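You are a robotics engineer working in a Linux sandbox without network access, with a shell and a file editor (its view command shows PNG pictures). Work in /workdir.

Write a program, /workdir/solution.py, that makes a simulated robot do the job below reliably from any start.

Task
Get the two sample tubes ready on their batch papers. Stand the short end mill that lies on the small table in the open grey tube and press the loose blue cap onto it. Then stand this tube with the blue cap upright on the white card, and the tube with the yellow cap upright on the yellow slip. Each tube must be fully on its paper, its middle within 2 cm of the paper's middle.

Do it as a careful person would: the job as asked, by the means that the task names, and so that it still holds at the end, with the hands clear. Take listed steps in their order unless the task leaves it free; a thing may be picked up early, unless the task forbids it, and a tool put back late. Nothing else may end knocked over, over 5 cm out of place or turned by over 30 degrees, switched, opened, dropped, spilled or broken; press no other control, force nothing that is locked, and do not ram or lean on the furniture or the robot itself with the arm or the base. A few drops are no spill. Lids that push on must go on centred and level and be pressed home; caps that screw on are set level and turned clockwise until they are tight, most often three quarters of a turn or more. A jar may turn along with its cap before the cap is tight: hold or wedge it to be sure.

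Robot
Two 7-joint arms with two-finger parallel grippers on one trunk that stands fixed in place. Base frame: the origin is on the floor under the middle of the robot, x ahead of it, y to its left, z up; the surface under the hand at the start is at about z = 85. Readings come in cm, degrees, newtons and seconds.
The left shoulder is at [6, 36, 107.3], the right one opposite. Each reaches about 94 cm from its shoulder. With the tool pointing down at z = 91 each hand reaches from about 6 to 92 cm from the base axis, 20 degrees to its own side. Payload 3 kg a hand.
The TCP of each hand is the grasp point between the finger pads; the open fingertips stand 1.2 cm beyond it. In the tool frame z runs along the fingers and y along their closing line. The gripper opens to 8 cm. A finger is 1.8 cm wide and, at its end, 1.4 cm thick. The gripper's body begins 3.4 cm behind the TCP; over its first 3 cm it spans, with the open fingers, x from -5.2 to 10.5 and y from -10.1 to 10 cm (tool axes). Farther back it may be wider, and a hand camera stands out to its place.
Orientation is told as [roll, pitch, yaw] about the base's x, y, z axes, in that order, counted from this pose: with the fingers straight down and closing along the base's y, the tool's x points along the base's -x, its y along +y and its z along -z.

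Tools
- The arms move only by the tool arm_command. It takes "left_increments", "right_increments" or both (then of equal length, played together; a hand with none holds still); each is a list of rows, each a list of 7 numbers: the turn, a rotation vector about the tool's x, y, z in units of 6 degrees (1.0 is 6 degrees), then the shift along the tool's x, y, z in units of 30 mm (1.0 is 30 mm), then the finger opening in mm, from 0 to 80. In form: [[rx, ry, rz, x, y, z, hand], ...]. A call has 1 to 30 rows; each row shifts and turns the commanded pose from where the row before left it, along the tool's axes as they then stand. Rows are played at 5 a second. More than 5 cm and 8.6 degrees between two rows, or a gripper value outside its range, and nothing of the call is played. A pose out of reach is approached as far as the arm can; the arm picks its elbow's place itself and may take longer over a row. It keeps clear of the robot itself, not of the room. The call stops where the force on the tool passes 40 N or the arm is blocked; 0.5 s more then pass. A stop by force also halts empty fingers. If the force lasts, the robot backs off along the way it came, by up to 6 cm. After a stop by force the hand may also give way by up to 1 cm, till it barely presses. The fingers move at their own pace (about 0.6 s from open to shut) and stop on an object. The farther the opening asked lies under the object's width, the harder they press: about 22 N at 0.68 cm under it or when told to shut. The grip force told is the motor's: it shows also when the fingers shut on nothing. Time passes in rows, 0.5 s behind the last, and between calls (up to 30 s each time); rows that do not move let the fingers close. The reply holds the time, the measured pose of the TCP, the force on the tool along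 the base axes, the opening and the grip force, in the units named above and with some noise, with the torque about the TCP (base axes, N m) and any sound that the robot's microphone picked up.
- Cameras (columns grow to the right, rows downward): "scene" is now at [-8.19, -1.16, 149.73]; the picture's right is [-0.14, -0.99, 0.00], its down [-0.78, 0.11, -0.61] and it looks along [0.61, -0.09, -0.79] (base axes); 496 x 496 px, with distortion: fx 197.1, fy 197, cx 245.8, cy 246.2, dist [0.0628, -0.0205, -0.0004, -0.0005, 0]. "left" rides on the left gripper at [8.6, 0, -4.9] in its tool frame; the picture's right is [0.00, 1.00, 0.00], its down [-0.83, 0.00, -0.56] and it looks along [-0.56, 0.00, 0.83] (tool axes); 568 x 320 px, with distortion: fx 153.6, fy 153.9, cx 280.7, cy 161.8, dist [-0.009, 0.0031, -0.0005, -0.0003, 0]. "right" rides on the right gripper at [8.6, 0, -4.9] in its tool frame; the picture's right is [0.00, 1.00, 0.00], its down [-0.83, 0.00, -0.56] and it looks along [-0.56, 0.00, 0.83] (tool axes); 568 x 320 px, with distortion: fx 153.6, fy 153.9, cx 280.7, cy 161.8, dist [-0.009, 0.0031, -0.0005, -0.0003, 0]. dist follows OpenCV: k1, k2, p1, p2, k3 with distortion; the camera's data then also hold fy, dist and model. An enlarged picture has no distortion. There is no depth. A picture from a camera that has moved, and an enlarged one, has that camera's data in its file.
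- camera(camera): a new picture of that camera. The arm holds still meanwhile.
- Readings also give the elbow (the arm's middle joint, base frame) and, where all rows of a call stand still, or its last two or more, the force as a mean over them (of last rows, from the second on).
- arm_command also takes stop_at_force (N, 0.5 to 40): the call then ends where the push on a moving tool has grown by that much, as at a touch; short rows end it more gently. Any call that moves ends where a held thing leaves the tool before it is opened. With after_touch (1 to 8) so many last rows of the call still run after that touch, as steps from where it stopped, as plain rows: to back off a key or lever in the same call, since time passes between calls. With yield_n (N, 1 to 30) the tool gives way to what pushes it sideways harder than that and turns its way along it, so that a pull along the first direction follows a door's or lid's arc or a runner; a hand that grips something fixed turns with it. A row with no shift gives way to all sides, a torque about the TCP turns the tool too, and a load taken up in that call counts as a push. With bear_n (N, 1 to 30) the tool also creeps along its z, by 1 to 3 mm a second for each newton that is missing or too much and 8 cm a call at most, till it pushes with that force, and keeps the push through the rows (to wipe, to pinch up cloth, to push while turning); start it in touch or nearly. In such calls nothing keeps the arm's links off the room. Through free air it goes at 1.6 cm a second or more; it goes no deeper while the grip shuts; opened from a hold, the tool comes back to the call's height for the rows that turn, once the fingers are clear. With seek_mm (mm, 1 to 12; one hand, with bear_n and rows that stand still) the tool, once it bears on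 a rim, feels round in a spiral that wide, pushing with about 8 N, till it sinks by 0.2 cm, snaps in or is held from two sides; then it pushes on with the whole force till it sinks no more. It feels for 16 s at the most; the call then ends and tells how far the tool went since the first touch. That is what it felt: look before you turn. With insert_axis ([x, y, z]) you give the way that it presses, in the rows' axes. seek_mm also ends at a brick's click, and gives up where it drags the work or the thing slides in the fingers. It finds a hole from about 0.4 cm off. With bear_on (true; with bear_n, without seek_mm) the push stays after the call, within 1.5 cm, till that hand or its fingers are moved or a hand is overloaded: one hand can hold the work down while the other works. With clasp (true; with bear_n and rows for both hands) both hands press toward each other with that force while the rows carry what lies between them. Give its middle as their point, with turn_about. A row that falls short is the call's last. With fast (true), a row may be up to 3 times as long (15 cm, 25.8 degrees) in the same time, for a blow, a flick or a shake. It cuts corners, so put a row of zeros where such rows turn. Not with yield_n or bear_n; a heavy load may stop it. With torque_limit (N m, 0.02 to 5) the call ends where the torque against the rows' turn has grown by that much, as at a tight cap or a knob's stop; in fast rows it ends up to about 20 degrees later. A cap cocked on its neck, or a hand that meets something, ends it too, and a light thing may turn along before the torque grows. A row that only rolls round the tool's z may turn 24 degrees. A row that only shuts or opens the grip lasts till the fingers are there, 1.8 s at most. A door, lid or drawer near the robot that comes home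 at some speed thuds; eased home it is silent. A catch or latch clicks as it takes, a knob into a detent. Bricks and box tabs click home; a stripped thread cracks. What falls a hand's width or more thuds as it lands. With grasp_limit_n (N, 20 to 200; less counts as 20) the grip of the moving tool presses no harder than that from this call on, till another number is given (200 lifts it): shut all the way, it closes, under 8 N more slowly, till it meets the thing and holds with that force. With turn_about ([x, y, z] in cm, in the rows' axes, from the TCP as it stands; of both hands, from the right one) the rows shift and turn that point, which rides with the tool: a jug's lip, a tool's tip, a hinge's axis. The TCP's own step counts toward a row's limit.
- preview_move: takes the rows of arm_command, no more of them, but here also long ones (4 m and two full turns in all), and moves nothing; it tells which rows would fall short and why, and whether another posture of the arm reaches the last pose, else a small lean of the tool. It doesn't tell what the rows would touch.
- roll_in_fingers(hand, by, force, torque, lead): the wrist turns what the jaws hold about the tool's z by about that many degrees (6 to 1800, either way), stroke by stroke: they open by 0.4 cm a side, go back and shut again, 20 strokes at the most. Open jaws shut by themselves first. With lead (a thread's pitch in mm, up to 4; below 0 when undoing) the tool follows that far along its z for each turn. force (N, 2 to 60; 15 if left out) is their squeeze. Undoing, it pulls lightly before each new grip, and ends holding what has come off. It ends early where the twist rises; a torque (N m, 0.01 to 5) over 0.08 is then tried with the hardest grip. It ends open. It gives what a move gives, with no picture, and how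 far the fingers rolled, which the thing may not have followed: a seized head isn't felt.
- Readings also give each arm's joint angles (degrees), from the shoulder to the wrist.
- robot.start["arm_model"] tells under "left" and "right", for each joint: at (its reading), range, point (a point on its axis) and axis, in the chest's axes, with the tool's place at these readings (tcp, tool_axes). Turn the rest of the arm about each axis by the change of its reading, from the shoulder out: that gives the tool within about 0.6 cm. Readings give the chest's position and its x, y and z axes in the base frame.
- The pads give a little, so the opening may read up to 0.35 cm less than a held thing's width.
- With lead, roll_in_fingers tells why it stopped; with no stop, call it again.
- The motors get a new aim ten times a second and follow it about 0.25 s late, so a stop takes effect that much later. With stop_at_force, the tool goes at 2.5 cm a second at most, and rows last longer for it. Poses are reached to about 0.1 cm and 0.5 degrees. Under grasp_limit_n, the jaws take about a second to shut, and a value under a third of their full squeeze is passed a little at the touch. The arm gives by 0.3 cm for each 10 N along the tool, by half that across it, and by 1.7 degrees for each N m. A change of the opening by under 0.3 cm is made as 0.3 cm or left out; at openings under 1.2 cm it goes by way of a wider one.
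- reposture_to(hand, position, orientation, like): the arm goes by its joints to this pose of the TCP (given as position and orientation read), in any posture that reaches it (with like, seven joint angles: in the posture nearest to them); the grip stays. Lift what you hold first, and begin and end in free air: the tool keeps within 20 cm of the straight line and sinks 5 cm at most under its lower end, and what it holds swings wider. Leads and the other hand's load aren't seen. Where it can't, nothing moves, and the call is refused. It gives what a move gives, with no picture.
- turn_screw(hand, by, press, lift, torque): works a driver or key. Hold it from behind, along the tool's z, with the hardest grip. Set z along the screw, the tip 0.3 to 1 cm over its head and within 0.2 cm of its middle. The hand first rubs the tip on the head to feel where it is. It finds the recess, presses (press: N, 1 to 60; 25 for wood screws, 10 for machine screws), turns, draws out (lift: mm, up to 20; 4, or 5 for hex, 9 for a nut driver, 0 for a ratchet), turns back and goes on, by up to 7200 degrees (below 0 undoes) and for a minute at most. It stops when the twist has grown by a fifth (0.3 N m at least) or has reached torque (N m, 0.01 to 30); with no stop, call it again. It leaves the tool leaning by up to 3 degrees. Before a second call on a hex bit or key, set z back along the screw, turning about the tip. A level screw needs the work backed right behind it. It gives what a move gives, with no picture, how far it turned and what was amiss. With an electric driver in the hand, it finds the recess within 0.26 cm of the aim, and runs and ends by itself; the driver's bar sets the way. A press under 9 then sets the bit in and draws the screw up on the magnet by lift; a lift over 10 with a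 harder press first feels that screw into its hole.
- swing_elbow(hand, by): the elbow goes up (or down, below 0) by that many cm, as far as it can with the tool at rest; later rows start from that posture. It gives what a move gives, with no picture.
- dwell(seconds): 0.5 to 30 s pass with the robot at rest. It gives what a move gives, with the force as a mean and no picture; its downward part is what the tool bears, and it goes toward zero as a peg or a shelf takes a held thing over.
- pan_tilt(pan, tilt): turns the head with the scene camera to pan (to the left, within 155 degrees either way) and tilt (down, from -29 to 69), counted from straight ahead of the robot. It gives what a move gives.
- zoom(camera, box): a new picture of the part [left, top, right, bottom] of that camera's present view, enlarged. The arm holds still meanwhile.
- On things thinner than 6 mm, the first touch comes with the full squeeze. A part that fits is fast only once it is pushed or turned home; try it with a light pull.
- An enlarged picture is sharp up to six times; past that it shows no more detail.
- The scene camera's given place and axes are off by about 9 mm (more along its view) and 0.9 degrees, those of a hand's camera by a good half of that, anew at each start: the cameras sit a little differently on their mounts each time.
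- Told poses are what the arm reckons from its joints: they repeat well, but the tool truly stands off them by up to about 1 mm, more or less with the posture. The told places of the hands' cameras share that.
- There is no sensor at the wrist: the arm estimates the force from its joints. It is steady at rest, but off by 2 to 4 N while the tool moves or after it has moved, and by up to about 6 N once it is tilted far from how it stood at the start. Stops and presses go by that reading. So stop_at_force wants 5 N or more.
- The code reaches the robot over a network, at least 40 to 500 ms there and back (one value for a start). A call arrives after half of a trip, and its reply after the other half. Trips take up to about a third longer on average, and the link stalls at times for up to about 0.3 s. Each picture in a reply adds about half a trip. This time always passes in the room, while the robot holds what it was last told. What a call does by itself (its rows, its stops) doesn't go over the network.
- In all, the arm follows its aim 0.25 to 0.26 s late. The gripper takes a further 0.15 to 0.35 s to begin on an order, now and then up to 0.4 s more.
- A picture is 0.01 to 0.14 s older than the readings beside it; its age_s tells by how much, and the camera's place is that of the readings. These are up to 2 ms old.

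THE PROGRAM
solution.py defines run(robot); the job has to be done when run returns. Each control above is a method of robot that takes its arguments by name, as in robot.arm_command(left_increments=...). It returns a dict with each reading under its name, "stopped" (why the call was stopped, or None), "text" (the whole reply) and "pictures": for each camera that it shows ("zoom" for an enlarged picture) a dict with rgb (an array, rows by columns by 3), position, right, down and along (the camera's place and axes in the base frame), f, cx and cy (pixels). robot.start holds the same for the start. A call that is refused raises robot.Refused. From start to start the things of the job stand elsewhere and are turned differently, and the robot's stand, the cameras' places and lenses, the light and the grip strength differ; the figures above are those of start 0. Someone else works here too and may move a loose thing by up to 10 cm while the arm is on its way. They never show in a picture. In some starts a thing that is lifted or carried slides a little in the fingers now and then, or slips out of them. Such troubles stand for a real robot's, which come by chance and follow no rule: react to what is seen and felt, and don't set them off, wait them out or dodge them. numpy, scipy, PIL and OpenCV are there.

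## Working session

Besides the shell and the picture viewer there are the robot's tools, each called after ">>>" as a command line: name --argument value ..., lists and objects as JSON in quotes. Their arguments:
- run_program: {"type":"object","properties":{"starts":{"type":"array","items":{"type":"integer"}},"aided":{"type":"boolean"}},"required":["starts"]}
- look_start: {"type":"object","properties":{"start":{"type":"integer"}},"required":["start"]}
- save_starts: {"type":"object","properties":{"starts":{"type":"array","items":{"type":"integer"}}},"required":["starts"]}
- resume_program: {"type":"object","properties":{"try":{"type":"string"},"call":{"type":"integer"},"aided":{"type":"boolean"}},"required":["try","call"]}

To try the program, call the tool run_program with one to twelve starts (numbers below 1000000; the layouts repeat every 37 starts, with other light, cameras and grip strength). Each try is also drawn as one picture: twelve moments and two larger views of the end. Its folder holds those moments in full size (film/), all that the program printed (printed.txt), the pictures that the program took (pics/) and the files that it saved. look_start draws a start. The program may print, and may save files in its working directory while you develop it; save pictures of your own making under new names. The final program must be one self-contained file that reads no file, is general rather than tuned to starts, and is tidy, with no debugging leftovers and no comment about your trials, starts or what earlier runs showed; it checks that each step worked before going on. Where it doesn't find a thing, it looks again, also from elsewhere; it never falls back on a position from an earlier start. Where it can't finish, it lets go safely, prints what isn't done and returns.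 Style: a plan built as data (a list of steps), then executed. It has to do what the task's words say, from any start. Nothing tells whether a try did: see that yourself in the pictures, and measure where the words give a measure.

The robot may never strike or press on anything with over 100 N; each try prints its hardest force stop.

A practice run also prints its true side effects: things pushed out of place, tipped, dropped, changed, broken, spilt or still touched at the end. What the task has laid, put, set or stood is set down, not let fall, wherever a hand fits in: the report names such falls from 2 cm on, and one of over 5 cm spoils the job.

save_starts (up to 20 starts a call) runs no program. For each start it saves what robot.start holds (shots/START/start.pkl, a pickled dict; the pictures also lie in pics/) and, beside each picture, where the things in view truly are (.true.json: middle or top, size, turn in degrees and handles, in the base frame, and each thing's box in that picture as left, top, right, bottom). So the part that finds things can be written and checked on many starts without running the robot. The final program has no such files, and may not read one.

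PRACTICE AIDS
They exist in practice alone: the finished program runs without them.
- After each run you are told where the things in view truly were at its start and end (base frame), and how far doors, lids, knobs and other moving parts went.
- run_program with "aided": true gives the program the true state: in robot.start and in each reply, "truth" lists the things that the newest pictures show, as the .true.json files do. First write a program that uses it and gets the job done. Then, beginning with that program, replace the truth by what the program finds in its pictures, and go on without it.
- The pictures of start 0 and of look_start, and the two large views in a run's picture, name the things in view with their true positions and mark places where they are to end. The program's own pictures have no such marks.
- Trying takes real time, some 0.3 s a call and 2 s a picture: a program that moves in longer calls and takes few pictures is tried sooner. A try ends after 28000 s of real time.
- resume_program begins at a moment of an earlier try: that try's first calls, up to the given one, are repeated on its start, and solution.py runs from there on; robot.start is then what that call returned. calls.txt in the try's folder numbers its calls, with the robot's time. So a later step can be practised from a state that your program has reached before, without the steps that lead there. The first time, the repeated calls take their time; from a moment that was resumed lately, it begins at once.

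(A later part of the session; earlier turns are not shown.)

>>> run_program --starts '[382,383,384,385,386,387,388,389,390,391,392,393]'

```text
start 382: the program ran to its end; ended at 390 s after 303 calls; force stops 0; side effects: none; picture: runs/030_start382/film.png
truly, at the start (base frame, cm): short sample mill middle [56.4, 2.0, 85.5], turned 90.0 degrees; tube top [76.1, 0.1, 85.4], turned 51.0 degrees; short tool tube middle [76.1, 0.1, 89.7], turned 51.0 degrees; batch card middle [68.0, -29.0, 85.0], turned 90.0 degrees; short tool tube middle [55.5, 18.5, 89.7], turned -2.0 degrees; spent batch slip middle [66.0, 15.0, 85.0], its own corners [[69.8, 8.7, 85.0], [69.8, 21.4, 85.0], [62.2, 21.4, 85.0], [62.2, 8.7, 85.0]], 100% lying open; rubber stamp middle [50.0, -32.0, 88.9], turned 90.0 degrees; tube cap middle [55.5, 18.5, 94.0], turned -2.0 degrees; tube cap middle [54.0, -19.0, 85.7], turned 90.0 degrees; ink pad middle [33.0, -27.0, 85.8], turned 90.0 degrees; sample cup middle [30.0, -5.0, 88.0], turned 90.0 degrees
truly, at the end (base frame, cm): short sample mill middle [68.1, -29.1, 89.9], turned -155.0 degrees; tube top [68.1, -29.0, 85.4], turned 51.0 degrees; short tool tube middle [68.1, -29.0, 89.7], turned 51.0 degrees; batch card middle [68.0, -29.0, 85.0], turned 90.0 degrees; short tool tube middle [65.7, 14.9, 89.7], turned -6.0 degrees; spent batch slip middle [66.0, 15.0, 85.0], its own corners [[69.8, 8.7, 85.0], [69.8, 21.4, 85.0], [62.2, 21.4, 85.0], [62.2, 8.7, 85.0]], 100% lying open; tube cap middle [65.7, 14.9, 94.0], turned -6.0 degrees; rubber stamp middle [50.0, -32.0, 88.9], turned 90.0 degrees; tube cap middle [68.1, -29.0, 94.1], turned 105.0 degrees; ink pad middle [33.0, -27.0, 85.8], turned 90.0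 degrees
all steps done

start 383: the program ran to its end; ended at 520 s after 350 calls; force stops 0; side effects: none; picture: runs/030_start383/film.png
truly, at the start (base frame, cm): short sample mill middle [56.5, -3.0, 85.5], turned 90.0 degrees; tube top [36.5, -19.4, 85.4], turned 180.0 degrees; short tool tube middle [36.5, -19.4, 89.7], turned 180.0 degrees; batch card middle [68.0, -34.0, 85.0], turned 90.0 degrees; short tool tube middle [55.4, 0.4, 89.7], turned 12.0 degrees; spent batch slip middle [66.0, 10.0, 85.0], its own corners [[69.8, 3.7, 85.0], [69.8, 16.4, 85.0], [62.2, 16.4, 85.0], [62.2, 3.7, 85.0]], 100% lying open; tube cap middle [55.4, 0.4, 94.0], turned 12.0 degrees; rubber stamp middle [50.0, -37.0, 88.9], turned 90.0 degrees; ink pad middle [33.0, -32.0, 85.8], turned 90.0 degrees; sample cup middle [30.0, -10.0, 88.0], turned 90.0 degrees; tube cap middle [54.0, -24.0, 85.7], turned 90.0 degrees
truly, at the end (base frame, cm): short sample mill middle [67.9, -34.1, 89.9], turned -113.0 degrees; tube top [68.0, -34.1, 85.4], turned 179.0 degrees; short tool tube middle [68.0, -34.1, 89.7], turned 179.0 degrees; batch card middle [68.0, -34.0, 85.0], turned 90.0 degrees; short tool tube middle [65.9, 10.3, 89.7], turned 13.0 degrees; spent batch slip middle [66.0, 10.0, 85.0], its own corners [[69.8, 3.7, 85.0], [69.8, 16.4, 85.0], [62.2, 16.4, 85.0], [62.2, 3.7, 85.0]], 100% lying open; tube cap middle [65.9, 10.3, 94.0], turned 13.0 degrees; tube cap middle [68.0, -34.1, 94.1], turned 135.0 degrees; rubber stamp middle [50.0, -37.0, 88.9], turned 90.0 degrees; ink pad middle [33.0, -32.0, 85.8], turned 90.0 degrees
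truly, parts that move: emergency stop slides from 0 (shut) to 8 (open) mm: -0 at the start, -0 to -0 on the way, -0 at the end
setback: the fingers did not close on the mill
all steps done

start 384: the program ran to its end; ended at 598 s after 415 calls; force stops 0; side effects: none; picture: runs/030_start384/film.png
truly, at the start (base frame, cm): short sample mill middle [61.4, 7.0, 85.5], turned 90.0 degrees; tube top [59.5, -6.5, 85.4], turned -111.0 degrees; short tool tube middle [59.5, -6.5, 89.7], turned -111.0 degrees; batch card middle [73.0, -24.0, 85.0], turned 90.0 degrees; short tool tube middle [44.0, 24.8, 89.7], turned -71.0 degrees; spent batch slip middle [71.0, 20.0, 85.0], its own corners [[74.8, 13.7, 85.0], [74.8, 26.4, 85.0], [67.2, 26.4, 85.0], [67.2, 13.7, 85.0]], 100% lying open; tube cap middle [44.0, 24.8, 94.0], turned -71.0 degrees; rubber stamp middle [55.0, -27.0, 88.9], turned 90.0 degrees; tube cap middle [59.0, -14.0, 85.7], turned 90.0 degrees; ink pad middle [38.0, -22.0, 85.8], turned 90.0 degrees; sample cup middle [35.0, 0.0, 88.0], turned 90.0 degrees
truly, at the end (base frame, cm): short sample mill middle [73.0, -23.8, 89.9], turned -38.0 degrees; tube top [73.0, -23.9, 85.4], turned -112.0 degrees; short tool tube middle [73.0, -23.9, 89.7], turned -112.0 degrees; batch card middle [73.0, -24.0, 85.0], turned 90.0 degrees; short tool tube middle [70.6, 19.8, 89.7], turned -71.0 degrees; spent batch slip middle [71.0, 20.0, 85.0], its own corners [[74.8, 13.7, 85.0], [74.8, 26.4, 85.0], [67.2, 26.4, 85.0], [67.2, 13.7, 85.0]], 100% lying open; tube cap middle [70.6, 19.8, 94.1], turned -71.0 degrees; rubber stamp middle [55.0, -27.0, 88.9], turned 90.0 degrees; tube cap middle [73.0, -23.9, 94.1], turned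 31.0 degrees; ink pad middle [38.0, -22.0, 85.8], turned 90.0 degrees
setback: the cap did not go over the rim
all steps done

start 385: the program ran to its end; ended at 411 s after 313 calls; force stops 0; side effects: none; picture: runs/030_start385/film.png
truly, at the start (base frame, cm): short sample mill middle [56.5, 2.0, 85.5], turned 90.0 degrees; tube top [58.4, -7.2, 85.4], turned -25.0 degrees; short tool tube middle [58.4, -7.2, 89.7], turned -25.0 degrees; batch card middle [68.0, -29.0, 85.0], turned 90.0 degrees; short tool tube middle [47.7, 9.4, 89.7], turned 104.0 degrees; spent batch slip middle [66.0, 15.0, 85.0], its own corners [[69.8, 8.7, 85.0], [69.8, 21.3, 85.0], [62.2, 21.3, 85.0], [62.2, 8.6, 85.0]], 100% lying open; tube cap middle [47.7, 9.4, 94.0], turned 104.0 degrees; rubber stamp middle [50.0, -32.0, 88.9], turned 90.0 degrees; tube cap middle [54.0, -19.0, 85.7], turned 90.0 degrees; emergency stop middle [64.7, -67.0, 113.0], slid to -0.0 (shut 0.0, open 0.8); sample cup middle [30.0, -5.0, 88.0], turned 90.0 degrees; ink pad middle [33.0, -27.0, 85.8], turned 90.0 degrees
truly, at the end (base frame, cm): short sample mill middle [67.9, -29.3, 89.9], turned 152.0 degrees; tube top [68.0, -29.1, 85.4], turned -25.0 degrees; short tool tube middle [68.0, -29.1, 89.7], turned -25.0 degrees; batch card middle [68.0, -29.0, 85.0], turned 90.0 degrees; short tool tube middle [66.0, 15.0, 89.7], turned 104.0 degrees; spent batch slip middle [66.0, 15.0, 85.0], its own corners [[69.8, 8.6, 85.0], [69.8, 21.3, 85.0], [62.2, 21.3, 85.0], [62.2, 8.6, 85.0]], 100% lying open; tube cap middle [66.0, 15.0, 94.0], turned 104.0 degrees; tube cap middle [68.0, -29.1, 94.1], turned 120.0 degrees; rubber stamp middle [50.0, -32.0, 88.9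], turned 90.0 degrees; ink pad middle [33.0, -27.0, 85.8], turned 90.0 degrees
truly, parts that move: emergency stop slides from 0 (shut) to 8 (open) mm: -0 at the start, -0 to -0 on the way, -0 at the end
setback: the fingers did not close on the mill
all steps done

start 386: the program ran to its end; ended at 404 s after 262 calls; force stops 0; side effects: none; picture: runs/030_start386/film.png
truly, at the start (base frame, cm): short sample mill middle [53.5, -7.0, 85.5], turned -90.0 degrees; tube top [55.9, -14.0, 85.4], turned 168.0 degrees; short tool tube middle [55.9, -14.0, 89.7], turned 168.0 degrees; batch card middle [42.0, 24.0, 85.0], turned -90.0 degrees; short tool tube middle [67.0, -10.2, 89.7], turned -89.0 degrees; spent batch slip middle [44.0, -20.0, 85.0], its own corners [[40.2, -13.7, 85.0], [40.2, -26.4, 85.0], [47.8, -26.4, 85.0], [47.8, -13.7, 85.0]], 100% lying open; rubber stamp middle [60.0, 27.0, 88.9], turned -90.0 degrees; tube cap middle [56.0, 14.0, 85.7], turned -90.0 degrees; tube cap middle [67.0, -10.2, 94.0], turned -89.0 degrees; ink pad middle [77.0, 22.0, 85.8], turned -90.0 degrees; sample cup middle [80.0, 0.0, 88.0], turned -90.0 degrees
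truly, at the end (base frame, cm): short sample mill middle [42.2, 24.2, 89.9], turned -178.0 degrees; tube top [42.1, 24.1, 85.4], turned 175.0 degrees; short tool tube middle [42.1, 24.1, 89.7], turned 175.0 degrees; batch card middle [42.0, 24.0, 85.0], turned -90.0 degrees; short tool tube middle [44.0, -19.9, 89.7], turned -89.0 degrees; spent batch slip middle [44.0, -20.0, 85.0], its own corners [[40.1, -13.7, 85.0], [40.2, -26.4, 85.0], [47.8, -26.3, 85.0], [47.7, -13.6, 85.0]], 100% lying open; tube cap middle [44.0, -19.9, 94.0], turned -89.0 degrees; tube cap middle [42.1, 24.1, 94.1], turned -113.0 degrees; rubber stamp middle [60.0, 27.0, 88.9], turned -90.0 degrees; emergency stop middle [45.3, 62.0, 113.0], slid to -0.0 (shut 0.0, open 0.8); ink pad middle [77.0, 22.0, 85.8], turned -90.0 degrees; park key middle [47.7, 66.0, 105.0], slid to -0.0 (shut 0.0, open 0.4)
truly, parts that move: clamp switch turns from 0 (shut) to 60 (open) degrees: 0 at the start, 0 to 0 on the way, 0 at the end; emergency stop slides from 0 (shut) to 8 (open) mm: -0 at the start, -0 to -0 on the way, -0 at the end; park key slides from 0 (shut) to 4 (open) mm: -0 at the start, -0 to -0 on the way, -0 at the end
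all steps done

start 387: the program ran to its end; ended at 495 s after 289 calls; force stops 0; side effects: none; picture: runs/030_start387/film.png
truly, at the start (base frame, cm): short sample mill middle [56.5, -3.0, 85.5], turned 90.0 degrees; tube top [48.8, -19.5, 85.4], turned 121.0 degrees; short tool tube middle [48.8, -19.5, 89.7], turned 121.0 degrees; batch card middle [68.0, -34.0, 85.0], turned 90.0 degrees; short tool tube middle [53.7, 9.7, 89.7], turned 94.0 degrees; spent batch slip middle [66.0, 10.0, 85.0], its own corners [[69.8, 3.7, 85.0], [69.8, 16.4, 85.0], [62.2, 16.4, 85.0], [62.2, 3.7, 85.0]], 100% lying open; rubber stamp middle [50.0, -37.0, 88.9], turned 90.0 degrees; ink pad middle [33.0, -32.0, 85.8], turned 90.0 degrees; tube cap middle [53.7, 9.7, 94.0], turned 94.0 degrees; sample cup middle [30.0, -10.0, 88.0], turned 90.0 degrees; tube cap middle [54.0, -24.0, 85.7], turned 90.0 degrees; bottle cap middle [36.0, -78.0, 98.0], turned 90.0 degrees
truly, at the end (base frame, cm): short sample mill middle [67.9, -33.9, 89.9], turned -23.0 degrees; tube top [67.9, -33.8, 85.4], turned 122.0 degrees; short tool tube middle [67.9, -33.8, 89.7], turned 122.0 degrees; batch card middle [68.0, -34.0, 85.0], turned 90.0 degrees; short tool tube middle [66.0, 10.0, 89.7], turned 94.0 degrees; spent batch slip middle [66.0, 10.0, 85.0], its own corners [[69.8, 3.7, 85.0], [69.8, 16.4, 85.0], [62.2, 16.4, 85.0], [62.2, 3.7, 85.0]], 100% lying open; tube cap middle [66.0, 10.0, 94.0], turned 94.0 degrees; tube cap middle [67.9, -33.8, 94.1], turned 31.0 degrees; rubber stamp middle [50.0, -37.0, 88.9], turned 90.0 degrees; ink pad middle [33.0, -32.0, 85.8], turned 90.0 degrees
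all steps done

start 388: the program ran to its end; ended at 327 s after 208 calls; force stops 0; side effects: none; picture: runs/030_start388/film.png
truly, at the start (base frame, cm): short sample mill middle [56.5, 7.0, 85.5], turned 90.0 degrees; tube top [75.2, -15.1, 85.4], turned -35.0 degrees; short tool tube middle [75.2, -15.1, 89.7], turned -35.0 degrees; batch card middle [68.0, -24.0, 85.0], turned 90.0 degrees; short tool tube middle [25.8, 15.1, 89.7], turned -174.0 degrees; spent batch slip middle [66.0, 20.0, 85.0], its own corners [[69.8, 13.7, 85.0], [69.8, 26.3, 85.0], [62.2, 26.3, 85.0], [62.2, 13.6, 85.0]], 100% lying open; rubber stamp middle [50.0, -27.0, 88.9], turned 90.0 degrees; emergency stop middle [64.7, -62.0, 113.0], slid to -0.0 (shut 0.0, open 0.8); tube cap middle [54.0, -14.0, 85.7], turned 90.0 degrees; ink pad middle [33.0, -22.0, 85.8], turned 90.0 degrees; tube cap middle [25.8, 15.1, 94.0], turned -174.0 degrees; bottle cap middle [36.0, -68.0, 98.0], turned 90.0 degrees
truly, at the end (base frame, cm): short sample mill middle [68.0, -24.0, 89.9], turned -178.0 degrees; tube top [68.0, -24.0, 85.4], turned -34.0 degrees; short tool tube middle [68.0, -24.0, 89.7], turned -34.0 degrees; batch card middle [68.0, -24.0, 85.0], turned 90.0 degrees; short tool tube middle [66.0, 20.0, 89.7], turned -174.0 degrees; spent batch slip middle [66.0, 20.0, 85.0], its own corners [[69.8, 13.7, 85.0], [69.8, 26.3, 85.0], [62.2, 26.3, 85.0], [62.2, 13.6, 85.0]], 100% lying open; tube cap middle [66.0, 20.0, 94.0], turned -174.0 degrees; rubber stamp middle [50.0, -27.0, 88.9], turned 90.0 degrees; tube cap middle [68.0, -24.0, 94.1], turned 106.0 degrees; ink pad middle [33.0, -22.0, 85.8], turned 90.0 degrees; sample cup middle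 [30.0, 0.0, 88.0], turned 90.0 degrees
truly, parts that move: emergency stop slides from 0 (shut) to 8 (open) mm: -0 at the start, -0 to -0 on the way, -0 at the end; clamp switch turns from 0 (shut) to 60 (open) degrees: 0 at the start, 0 to 0 on the way, 0 at the end
all steps done

start 389: the program ran to its end; ended at 403 s after 258 calls; force stops 0; side effects: none; picture: runs/030_start389/film.png
truly, at the start (base frame, cm): short sample mill middle [61.5, -3.0, 85.5], turned 90.0 degrees; tube top [68.8, -24.3, 85.4], turned 126.0 degrees; short tool tube middle [68.8, -24.3, 89.7], turned 126.0 degrees; batch card middle [73.0, -34.0, 85.0], turned 90.0 degrees; short tool tube middle [44.4, -8.2, 89.7], turned -140.0 degrees; spent batch slip middle [71.0, 10.0, 85.0], its own corners [[74.8, 3.7, 85.0], [74.8, 16.4, 85.0], [67.2, 16.4, 85.0], [67.2, 3.7, 85.0]], 100% lying open; ink pad middle [38.0, -32.0, 85.8], turned 90.0 degrees; rubber stamp middle [55.0, -37.0, 88.9], turned 90.0 degrees; tube cap middle [44.4, -8.2, 94.0], turned -140.0 degrees; tube cap middle [59.0, -24.0, 85.7], turned 90.0 degrees; sample cup middle [35.0, -10.0, 88.0], turned 90.0 degrees
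truly, at the end (base frame, cm): short sample mill middle [73.1, -34.0, 89.9], turned -105.0 degrees; tube top [73.0, -34.0, 85.4], turned 126.0 degrees; short tool tube middle [73.0, -34.0, 89.7], turned 126.0 degrees; batch card middle [73.0, -34.0, 85.0], turned 90.0 degrees; short tool tube middle [70.9, 9.9, 89.7], turned -142.0 degrees; spent batch slip middle [71.0, 10.0, 85.0], its own corners [[74.8, 3.7, 85.0], [74.8, 16.4, 85.0], [67.2, 16.4, 85.0], [67.2, 3.7, 85.0]], 100% lying open; tube cap middle [70.9, 9.9, 94.0], turned -142.0 degrees; tube cap middle [73.0, -34.0, 94.1], turned 123.0 degrees; rubber stamp middle [55.0, -37.0, 88.9], turned 90.0 degrees; ink pad middle [38.0, -32.0, 85.8], turned 90.0 degrees
setback: stopped in row 5 (right hand): the held thing left the tool; the commanded pose is now the measured one
setback: stopped in row 12 (right hand): the held thing left the tool; the commanded pose is now the measured one
all steps done

start 390: the program ran to its end; ended at 290 s after 209 calls; force stops 0; side effects: none; picture: runs/030_start390/film.png
truly, at the start (base frame, cm): short sample mill middle [53.5, -7.0, 85.5], turned -90.0 degrees; tube top [72.9, -2.1, 85.4], turned 118.0 degrees; short tool tube middle [72.9, -2.1, 89.7], turned 118.0 degrees; batch card middle [42.0, 24.0, 85.0], turned -90.0 degrees; short tool tube middle [79.6, -33.2, 89.7], turned 132.0 degrees; spent batch slip middle [44.0, -20.0, 85.0], its own corners [[40.2, -13.7, 85.0], [40.2, -26.3, 85.0], [47.8, -26.3, 85.0], [47.8, -13.6, 85.0]], 100% lying open; tube cap middle [79.6, -33.2, 94.0], turned 132.0 degrees; rubber stamp middle [60.0, 27.0, 88.9], turned -90.0 degrees; tube cap middle [56.0, 14.0, 85.7], turned -90.0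 degrees; sample cup middle [80.0, 0.0, 88.0], turned -90.0 degrees; emergency stop middle [45.3, 62.0, 113.0], slid to -0.0 (shut 0.0, open 0.8); ink pad middle [77.0, 22.0, 85.8], turned -90.0 degrees
truly, at the end (base frame, cm): short sample mill middle [42.1, 24.0, 89.9], turned 163.0 degrees; tube top [42.0, 24.0, 85.4], turned 118.0 degrees; short tool tube middle [42.0, 24.0, 89.7], turned 118.0 degrees; batch card middle [42.0, 24.0, 85.0], turned -90.0 degrees; short tool tube middle [44.1, -20.0, 89.7], turned 132.0 degrees; spent batch slip middle [44.0, -20.0, 85.0], its own corners [[40.2, -13.7, 85.0], [40.2, -26.3, 85.0], [47.8, -26.3, 85.0], [47.8, -13.6, 85.0]], 100% lying open; tube cap middle [44.1, -20.0, 94.0], turned 132.0 degrees; tube cap middle [42.0, 24.0, 94.1], turned -86.0 degrees; rubber stamp middle [60.0, 27.0, 88.9], turned -90.0 degrees; emergency stop middle [45.3, 62.0, 113.0], slid to -0.0 (shut 0.0, open 0.8); ink pad middle [77.0, 22.0, 85.8], turned -90.0 degrees; park key middle [47.6, 66.0, 105.0], slid to -0.0 (shut 0.0, open 0.4)
truly, parts that move: emergency stop slides from 0 (shut) to 8 (open) mm: -0 at the start, -0 to -0 on the way, -0 at the end; park key slides from 0 (shut) to 4 (open) mm: -0 at the start, -0 to -0 on the way, -0 at the end; clamp switch turns from 0 (shut) to 60 (open) degrees: 0 at the start, 0 to 0 on the way, 0 at the end; reference key slides from 0 (shut) to 4 (open) mm: -0 at the start, -0 to -0 on the way, -0 at the end
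all steps done

start 391: the program ran to its end; ended at 341 s after 207 calls; force stops 0; side effects: none; picture: runs/030_start391/film.png
truly, at the start (base frame, cm): short sample mill middle [56.4, 7.0, 85.5], turned 90.0 degrees; tube top [53.1, -5.4, 85.4], turned 94.0 degrees; short tool tube middle [53.1, -5.4, 89.7], turned 94.0 degrees; batch card middle [68.0, -24.0, 85.0], turned 90.0 degrees; short tool tube middle [38.3, 6.5, 89.7], turned 179.0 degrees; spent batch slip middle [66.0, 20.0, 85.0], its own corners [[69.8, 13.7, 85.0], [69.8, 26.4, 85.0], [62.2, 26.4, 85.0], [62.2, 13.7, 85.0]], 100% lying open; tube cap middle [38.3, 6.5, 94.0], turned 179.0 degrees; rubber stamp middle [50.0, -27.0, 88.9], turned 90.0 degrees; tube cap middle [54.0, -14.0, 85.7], turned 90.0 degrees; ink pad middle [33.0, -22.0, 85.8], turned 90.0 degrees; sample cup middle [30.0, 0.0, 88.0], turned 90.0 degrees
truly, at the end (base frame, cm): short sample mill middle [68.1, -23.9, 89.9], turned -13.0 degrees; tube top [68.1, -24.0, 85.4], turned 94.0 degrees; short tool tube middle [68.1, -24.0, 89.7], turned 94.0 degrees; batch card middle [68.0, -24.0, 85.0], turned 90.0 degrees; short tool tube middle [65.9, 20.1, 89.7], turned 179.0 degrees; spent batch slip middle [66.0, 20.0, 85.0], its own corners [[69.8, 13.7, 85.0], [69.8, 26.4, 85.0], [62.2, 26.4, 85.0], [62.2, 13.7, 85.0]], 100% lying open; tube cap middle [65.9, 20.1, 94.0], turned 179.0 degrees; rubber stamp middle [50.0, -27.0, 88.9], turned 90.0 degrees; tube cap middle [68.1, -24.0, 94.1], turned 44.0 degrees; ink pad middle [33.0, -22.0, 85.8], turned 90.0 degrees
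truly, parts that move: clamp switch turns from 0 (shut) to 60 (open) degrees: 0 at the start, 0 to 0 on the way, 0 at the end
all steps done

start 392: the program ran to its end; ended at 324 s after 231 calls; force stops 0; side effects: none; picture: runs/030_start392/film.png
truly, at the start (base frame, cm): short sample mill middle [53.5, -7.0, 85.5], turned -90.0 degrees; tube top [67.0, 9.6, 85.4], turned 94.0 degrees; short tool tube middle [67.0, 9.6, 89.7], turned 94.0 degrees; batch card middle [42.0, 24.0, 85.0], turned -90.0 degrees; short tool tube middle [59.9, -23.4, 89.7], turned 177.0 degrees; spent batch slip middle [44.0, -20.0, 85.0], its own corners [[40.2, -13.7, 85.0], [40.2, -26.4, 85.0], [47.8, -26.4, 85.0], [47.8, -13.7, 85.0]], 100% lying open; tube cap middle [59.9, -23.4, 94.0], turned 177.0 degrees; rubber stamp middle [60.0, 27.0, 88.9], turned -90.0 degrees; tube cap middle [56.0, 14.0, 85.7], turned -90.0 degrees; ink pad middle [77.0, 22.0, 85.8], turned -90.0 degrees; sample cup middle [80.0, 0.0, 88.0], turned -90.0 degrees; emergency stop middle [45.3, 62.0, 113.0], slid to -0.0 (shut 0.0, open 0.8)
truly, at the end (base frame, cm): short sample mill middle [42.0, 24.0, 89.9], turned 167.0 degrees; tube top [42.0, 24.1, 85.4], turned 94.0 degrees; short tool tube middle [42.0, 24.1, 89.7], turned 94.0 degrees; batch card middle [42.0, 24.0, 85.0], turned -90.0 degrees; short tool tube middle [44.0, -20.1, 89.7], turned 177.0 degrees; spent batch slip middle [44.0, -20.0, 85.0], its own corners [[40.2, -13.7, 85.0], [40.2, -26.4, 85.0], [47.8, -26.4, 85.0], [47.8, -13.7, 85.0]], 100% lying open; tube cap middle [44.0, -20.1, 94.0], turned 177.0 degrees; tube cap middle [42.0, 24.1, 94.1], turned -15.0 degrees; rubber stamp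 middle [60.0, 27.0, 88.9], turned -90.0 degrees; emergency stop middle [45.3, 62.0, 113.0], slid to -0.0 (shut 0.0, open 0.8); ink pad middle [77.0, 22.0, 85.8], turned -90.0 degrees; park key middle [47.7, 66.0, 105.0], slid to -0.0 (shut 0.0, open 0.4)
truly, parts that move: emergency stop slides from 0 (shut) to 8 (open) mm: -0 at the start, -0 to -0 on the way, -0 at the end; park key slides from 0 (shut) to 4 (open) mm: -0 at the start, -0 to -0 on the way, -0 at the end; clamp switch turns from 0 (shut) to 60 (open) degrees: 0 at the start, 0 to 0 on the way, 0 at the end
all steps done

start 393: the program ran to its end; ended at 590 s after 388 calls; force stops 0; side effects: none; picture: runs/030_start393/film.png
truly, at the start (base frame, cm): short sample mill middle [56.4, 2.0, 85.5], turned 90.0 degrees; tube top [48.2, -21.1, 85.4], turned -28.0 degrees; short tool tube middle [48.2, -21.1, 89.7], turned -28.0 degrees; batch card middle [68.0, -29.0, 85.0], turned 90.0 degrees; short tool tube middle [41.9, 26.0, 89.7], turned 133.0 degrees; spent batch slip middle [66.0, 15.0, 85.0], its own corners [[69.8, 8.7, 85.0], [69.8, 21.4, 85.0], [62.2, 21.4, 85.0], [62.2, 8.7, 85.0]], 100% lying open; rubber stamp middle [50.0, -32.0, 88.9], turned 90.0 degrees; tube cap middle [54.0, -19.0, 85.7], turned 90.0 degrees; tube cap middle [41.9, 26.0, 94.0], turned 133.0 degrees; ink pad middle [33.0, -27.0, 85.8], turned 90.0 degrees; sample cup middle [30.0, -5.0, 88.0], turned 90.0 degrees
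truly, at the end (base frame, cm): short sample mill middle [67.9, -28.9, 89.9], turned 16.0 degrees; tube top [68.0, -28.9, 85.4], turned -33.0 degrees; short tool tube middle [68.0, -28.9, 89.7], turned -33.0 degrees; batch card middle [68.0, -29.0, 85.0], turned 90.0 degrees; short tool tube middle [65.9, 15.1, 89.7], turned 131.0 degrees; spent batch slip middle [66.0, 15.0, 85.0], its own corners [[69.8, 8.7, 85.0], [69.8, 21.4, 85.0], [62.2, 21.4, 85.0], [62.2, 8.7, 85.0]], 100% lying open; tube cap middle [65.9, 15.1, 94.0], turned 131.0 degrees; tube cap middle [68.0, -28.9, 94.1], turned 30.0 degrees; rubber stamp middle [50.0, -32.0, 88.9], turned 90.0 degrees; ink pad middle [33.0, -27.0, 85.8], turned 90.0 degrees
setback: stopped in row 12 (left hand): the held thing left the tool; the commanded pose is now the measured one
setback: stopped in row 5 (left hand): the held thing left the tool; the commanded pose is now the measured one
setback: the fingers did not close on the mill
setback: stopped in row 6 (left hand): the held thing left the tool; the commanded pose is now the measured one
all steps done
```

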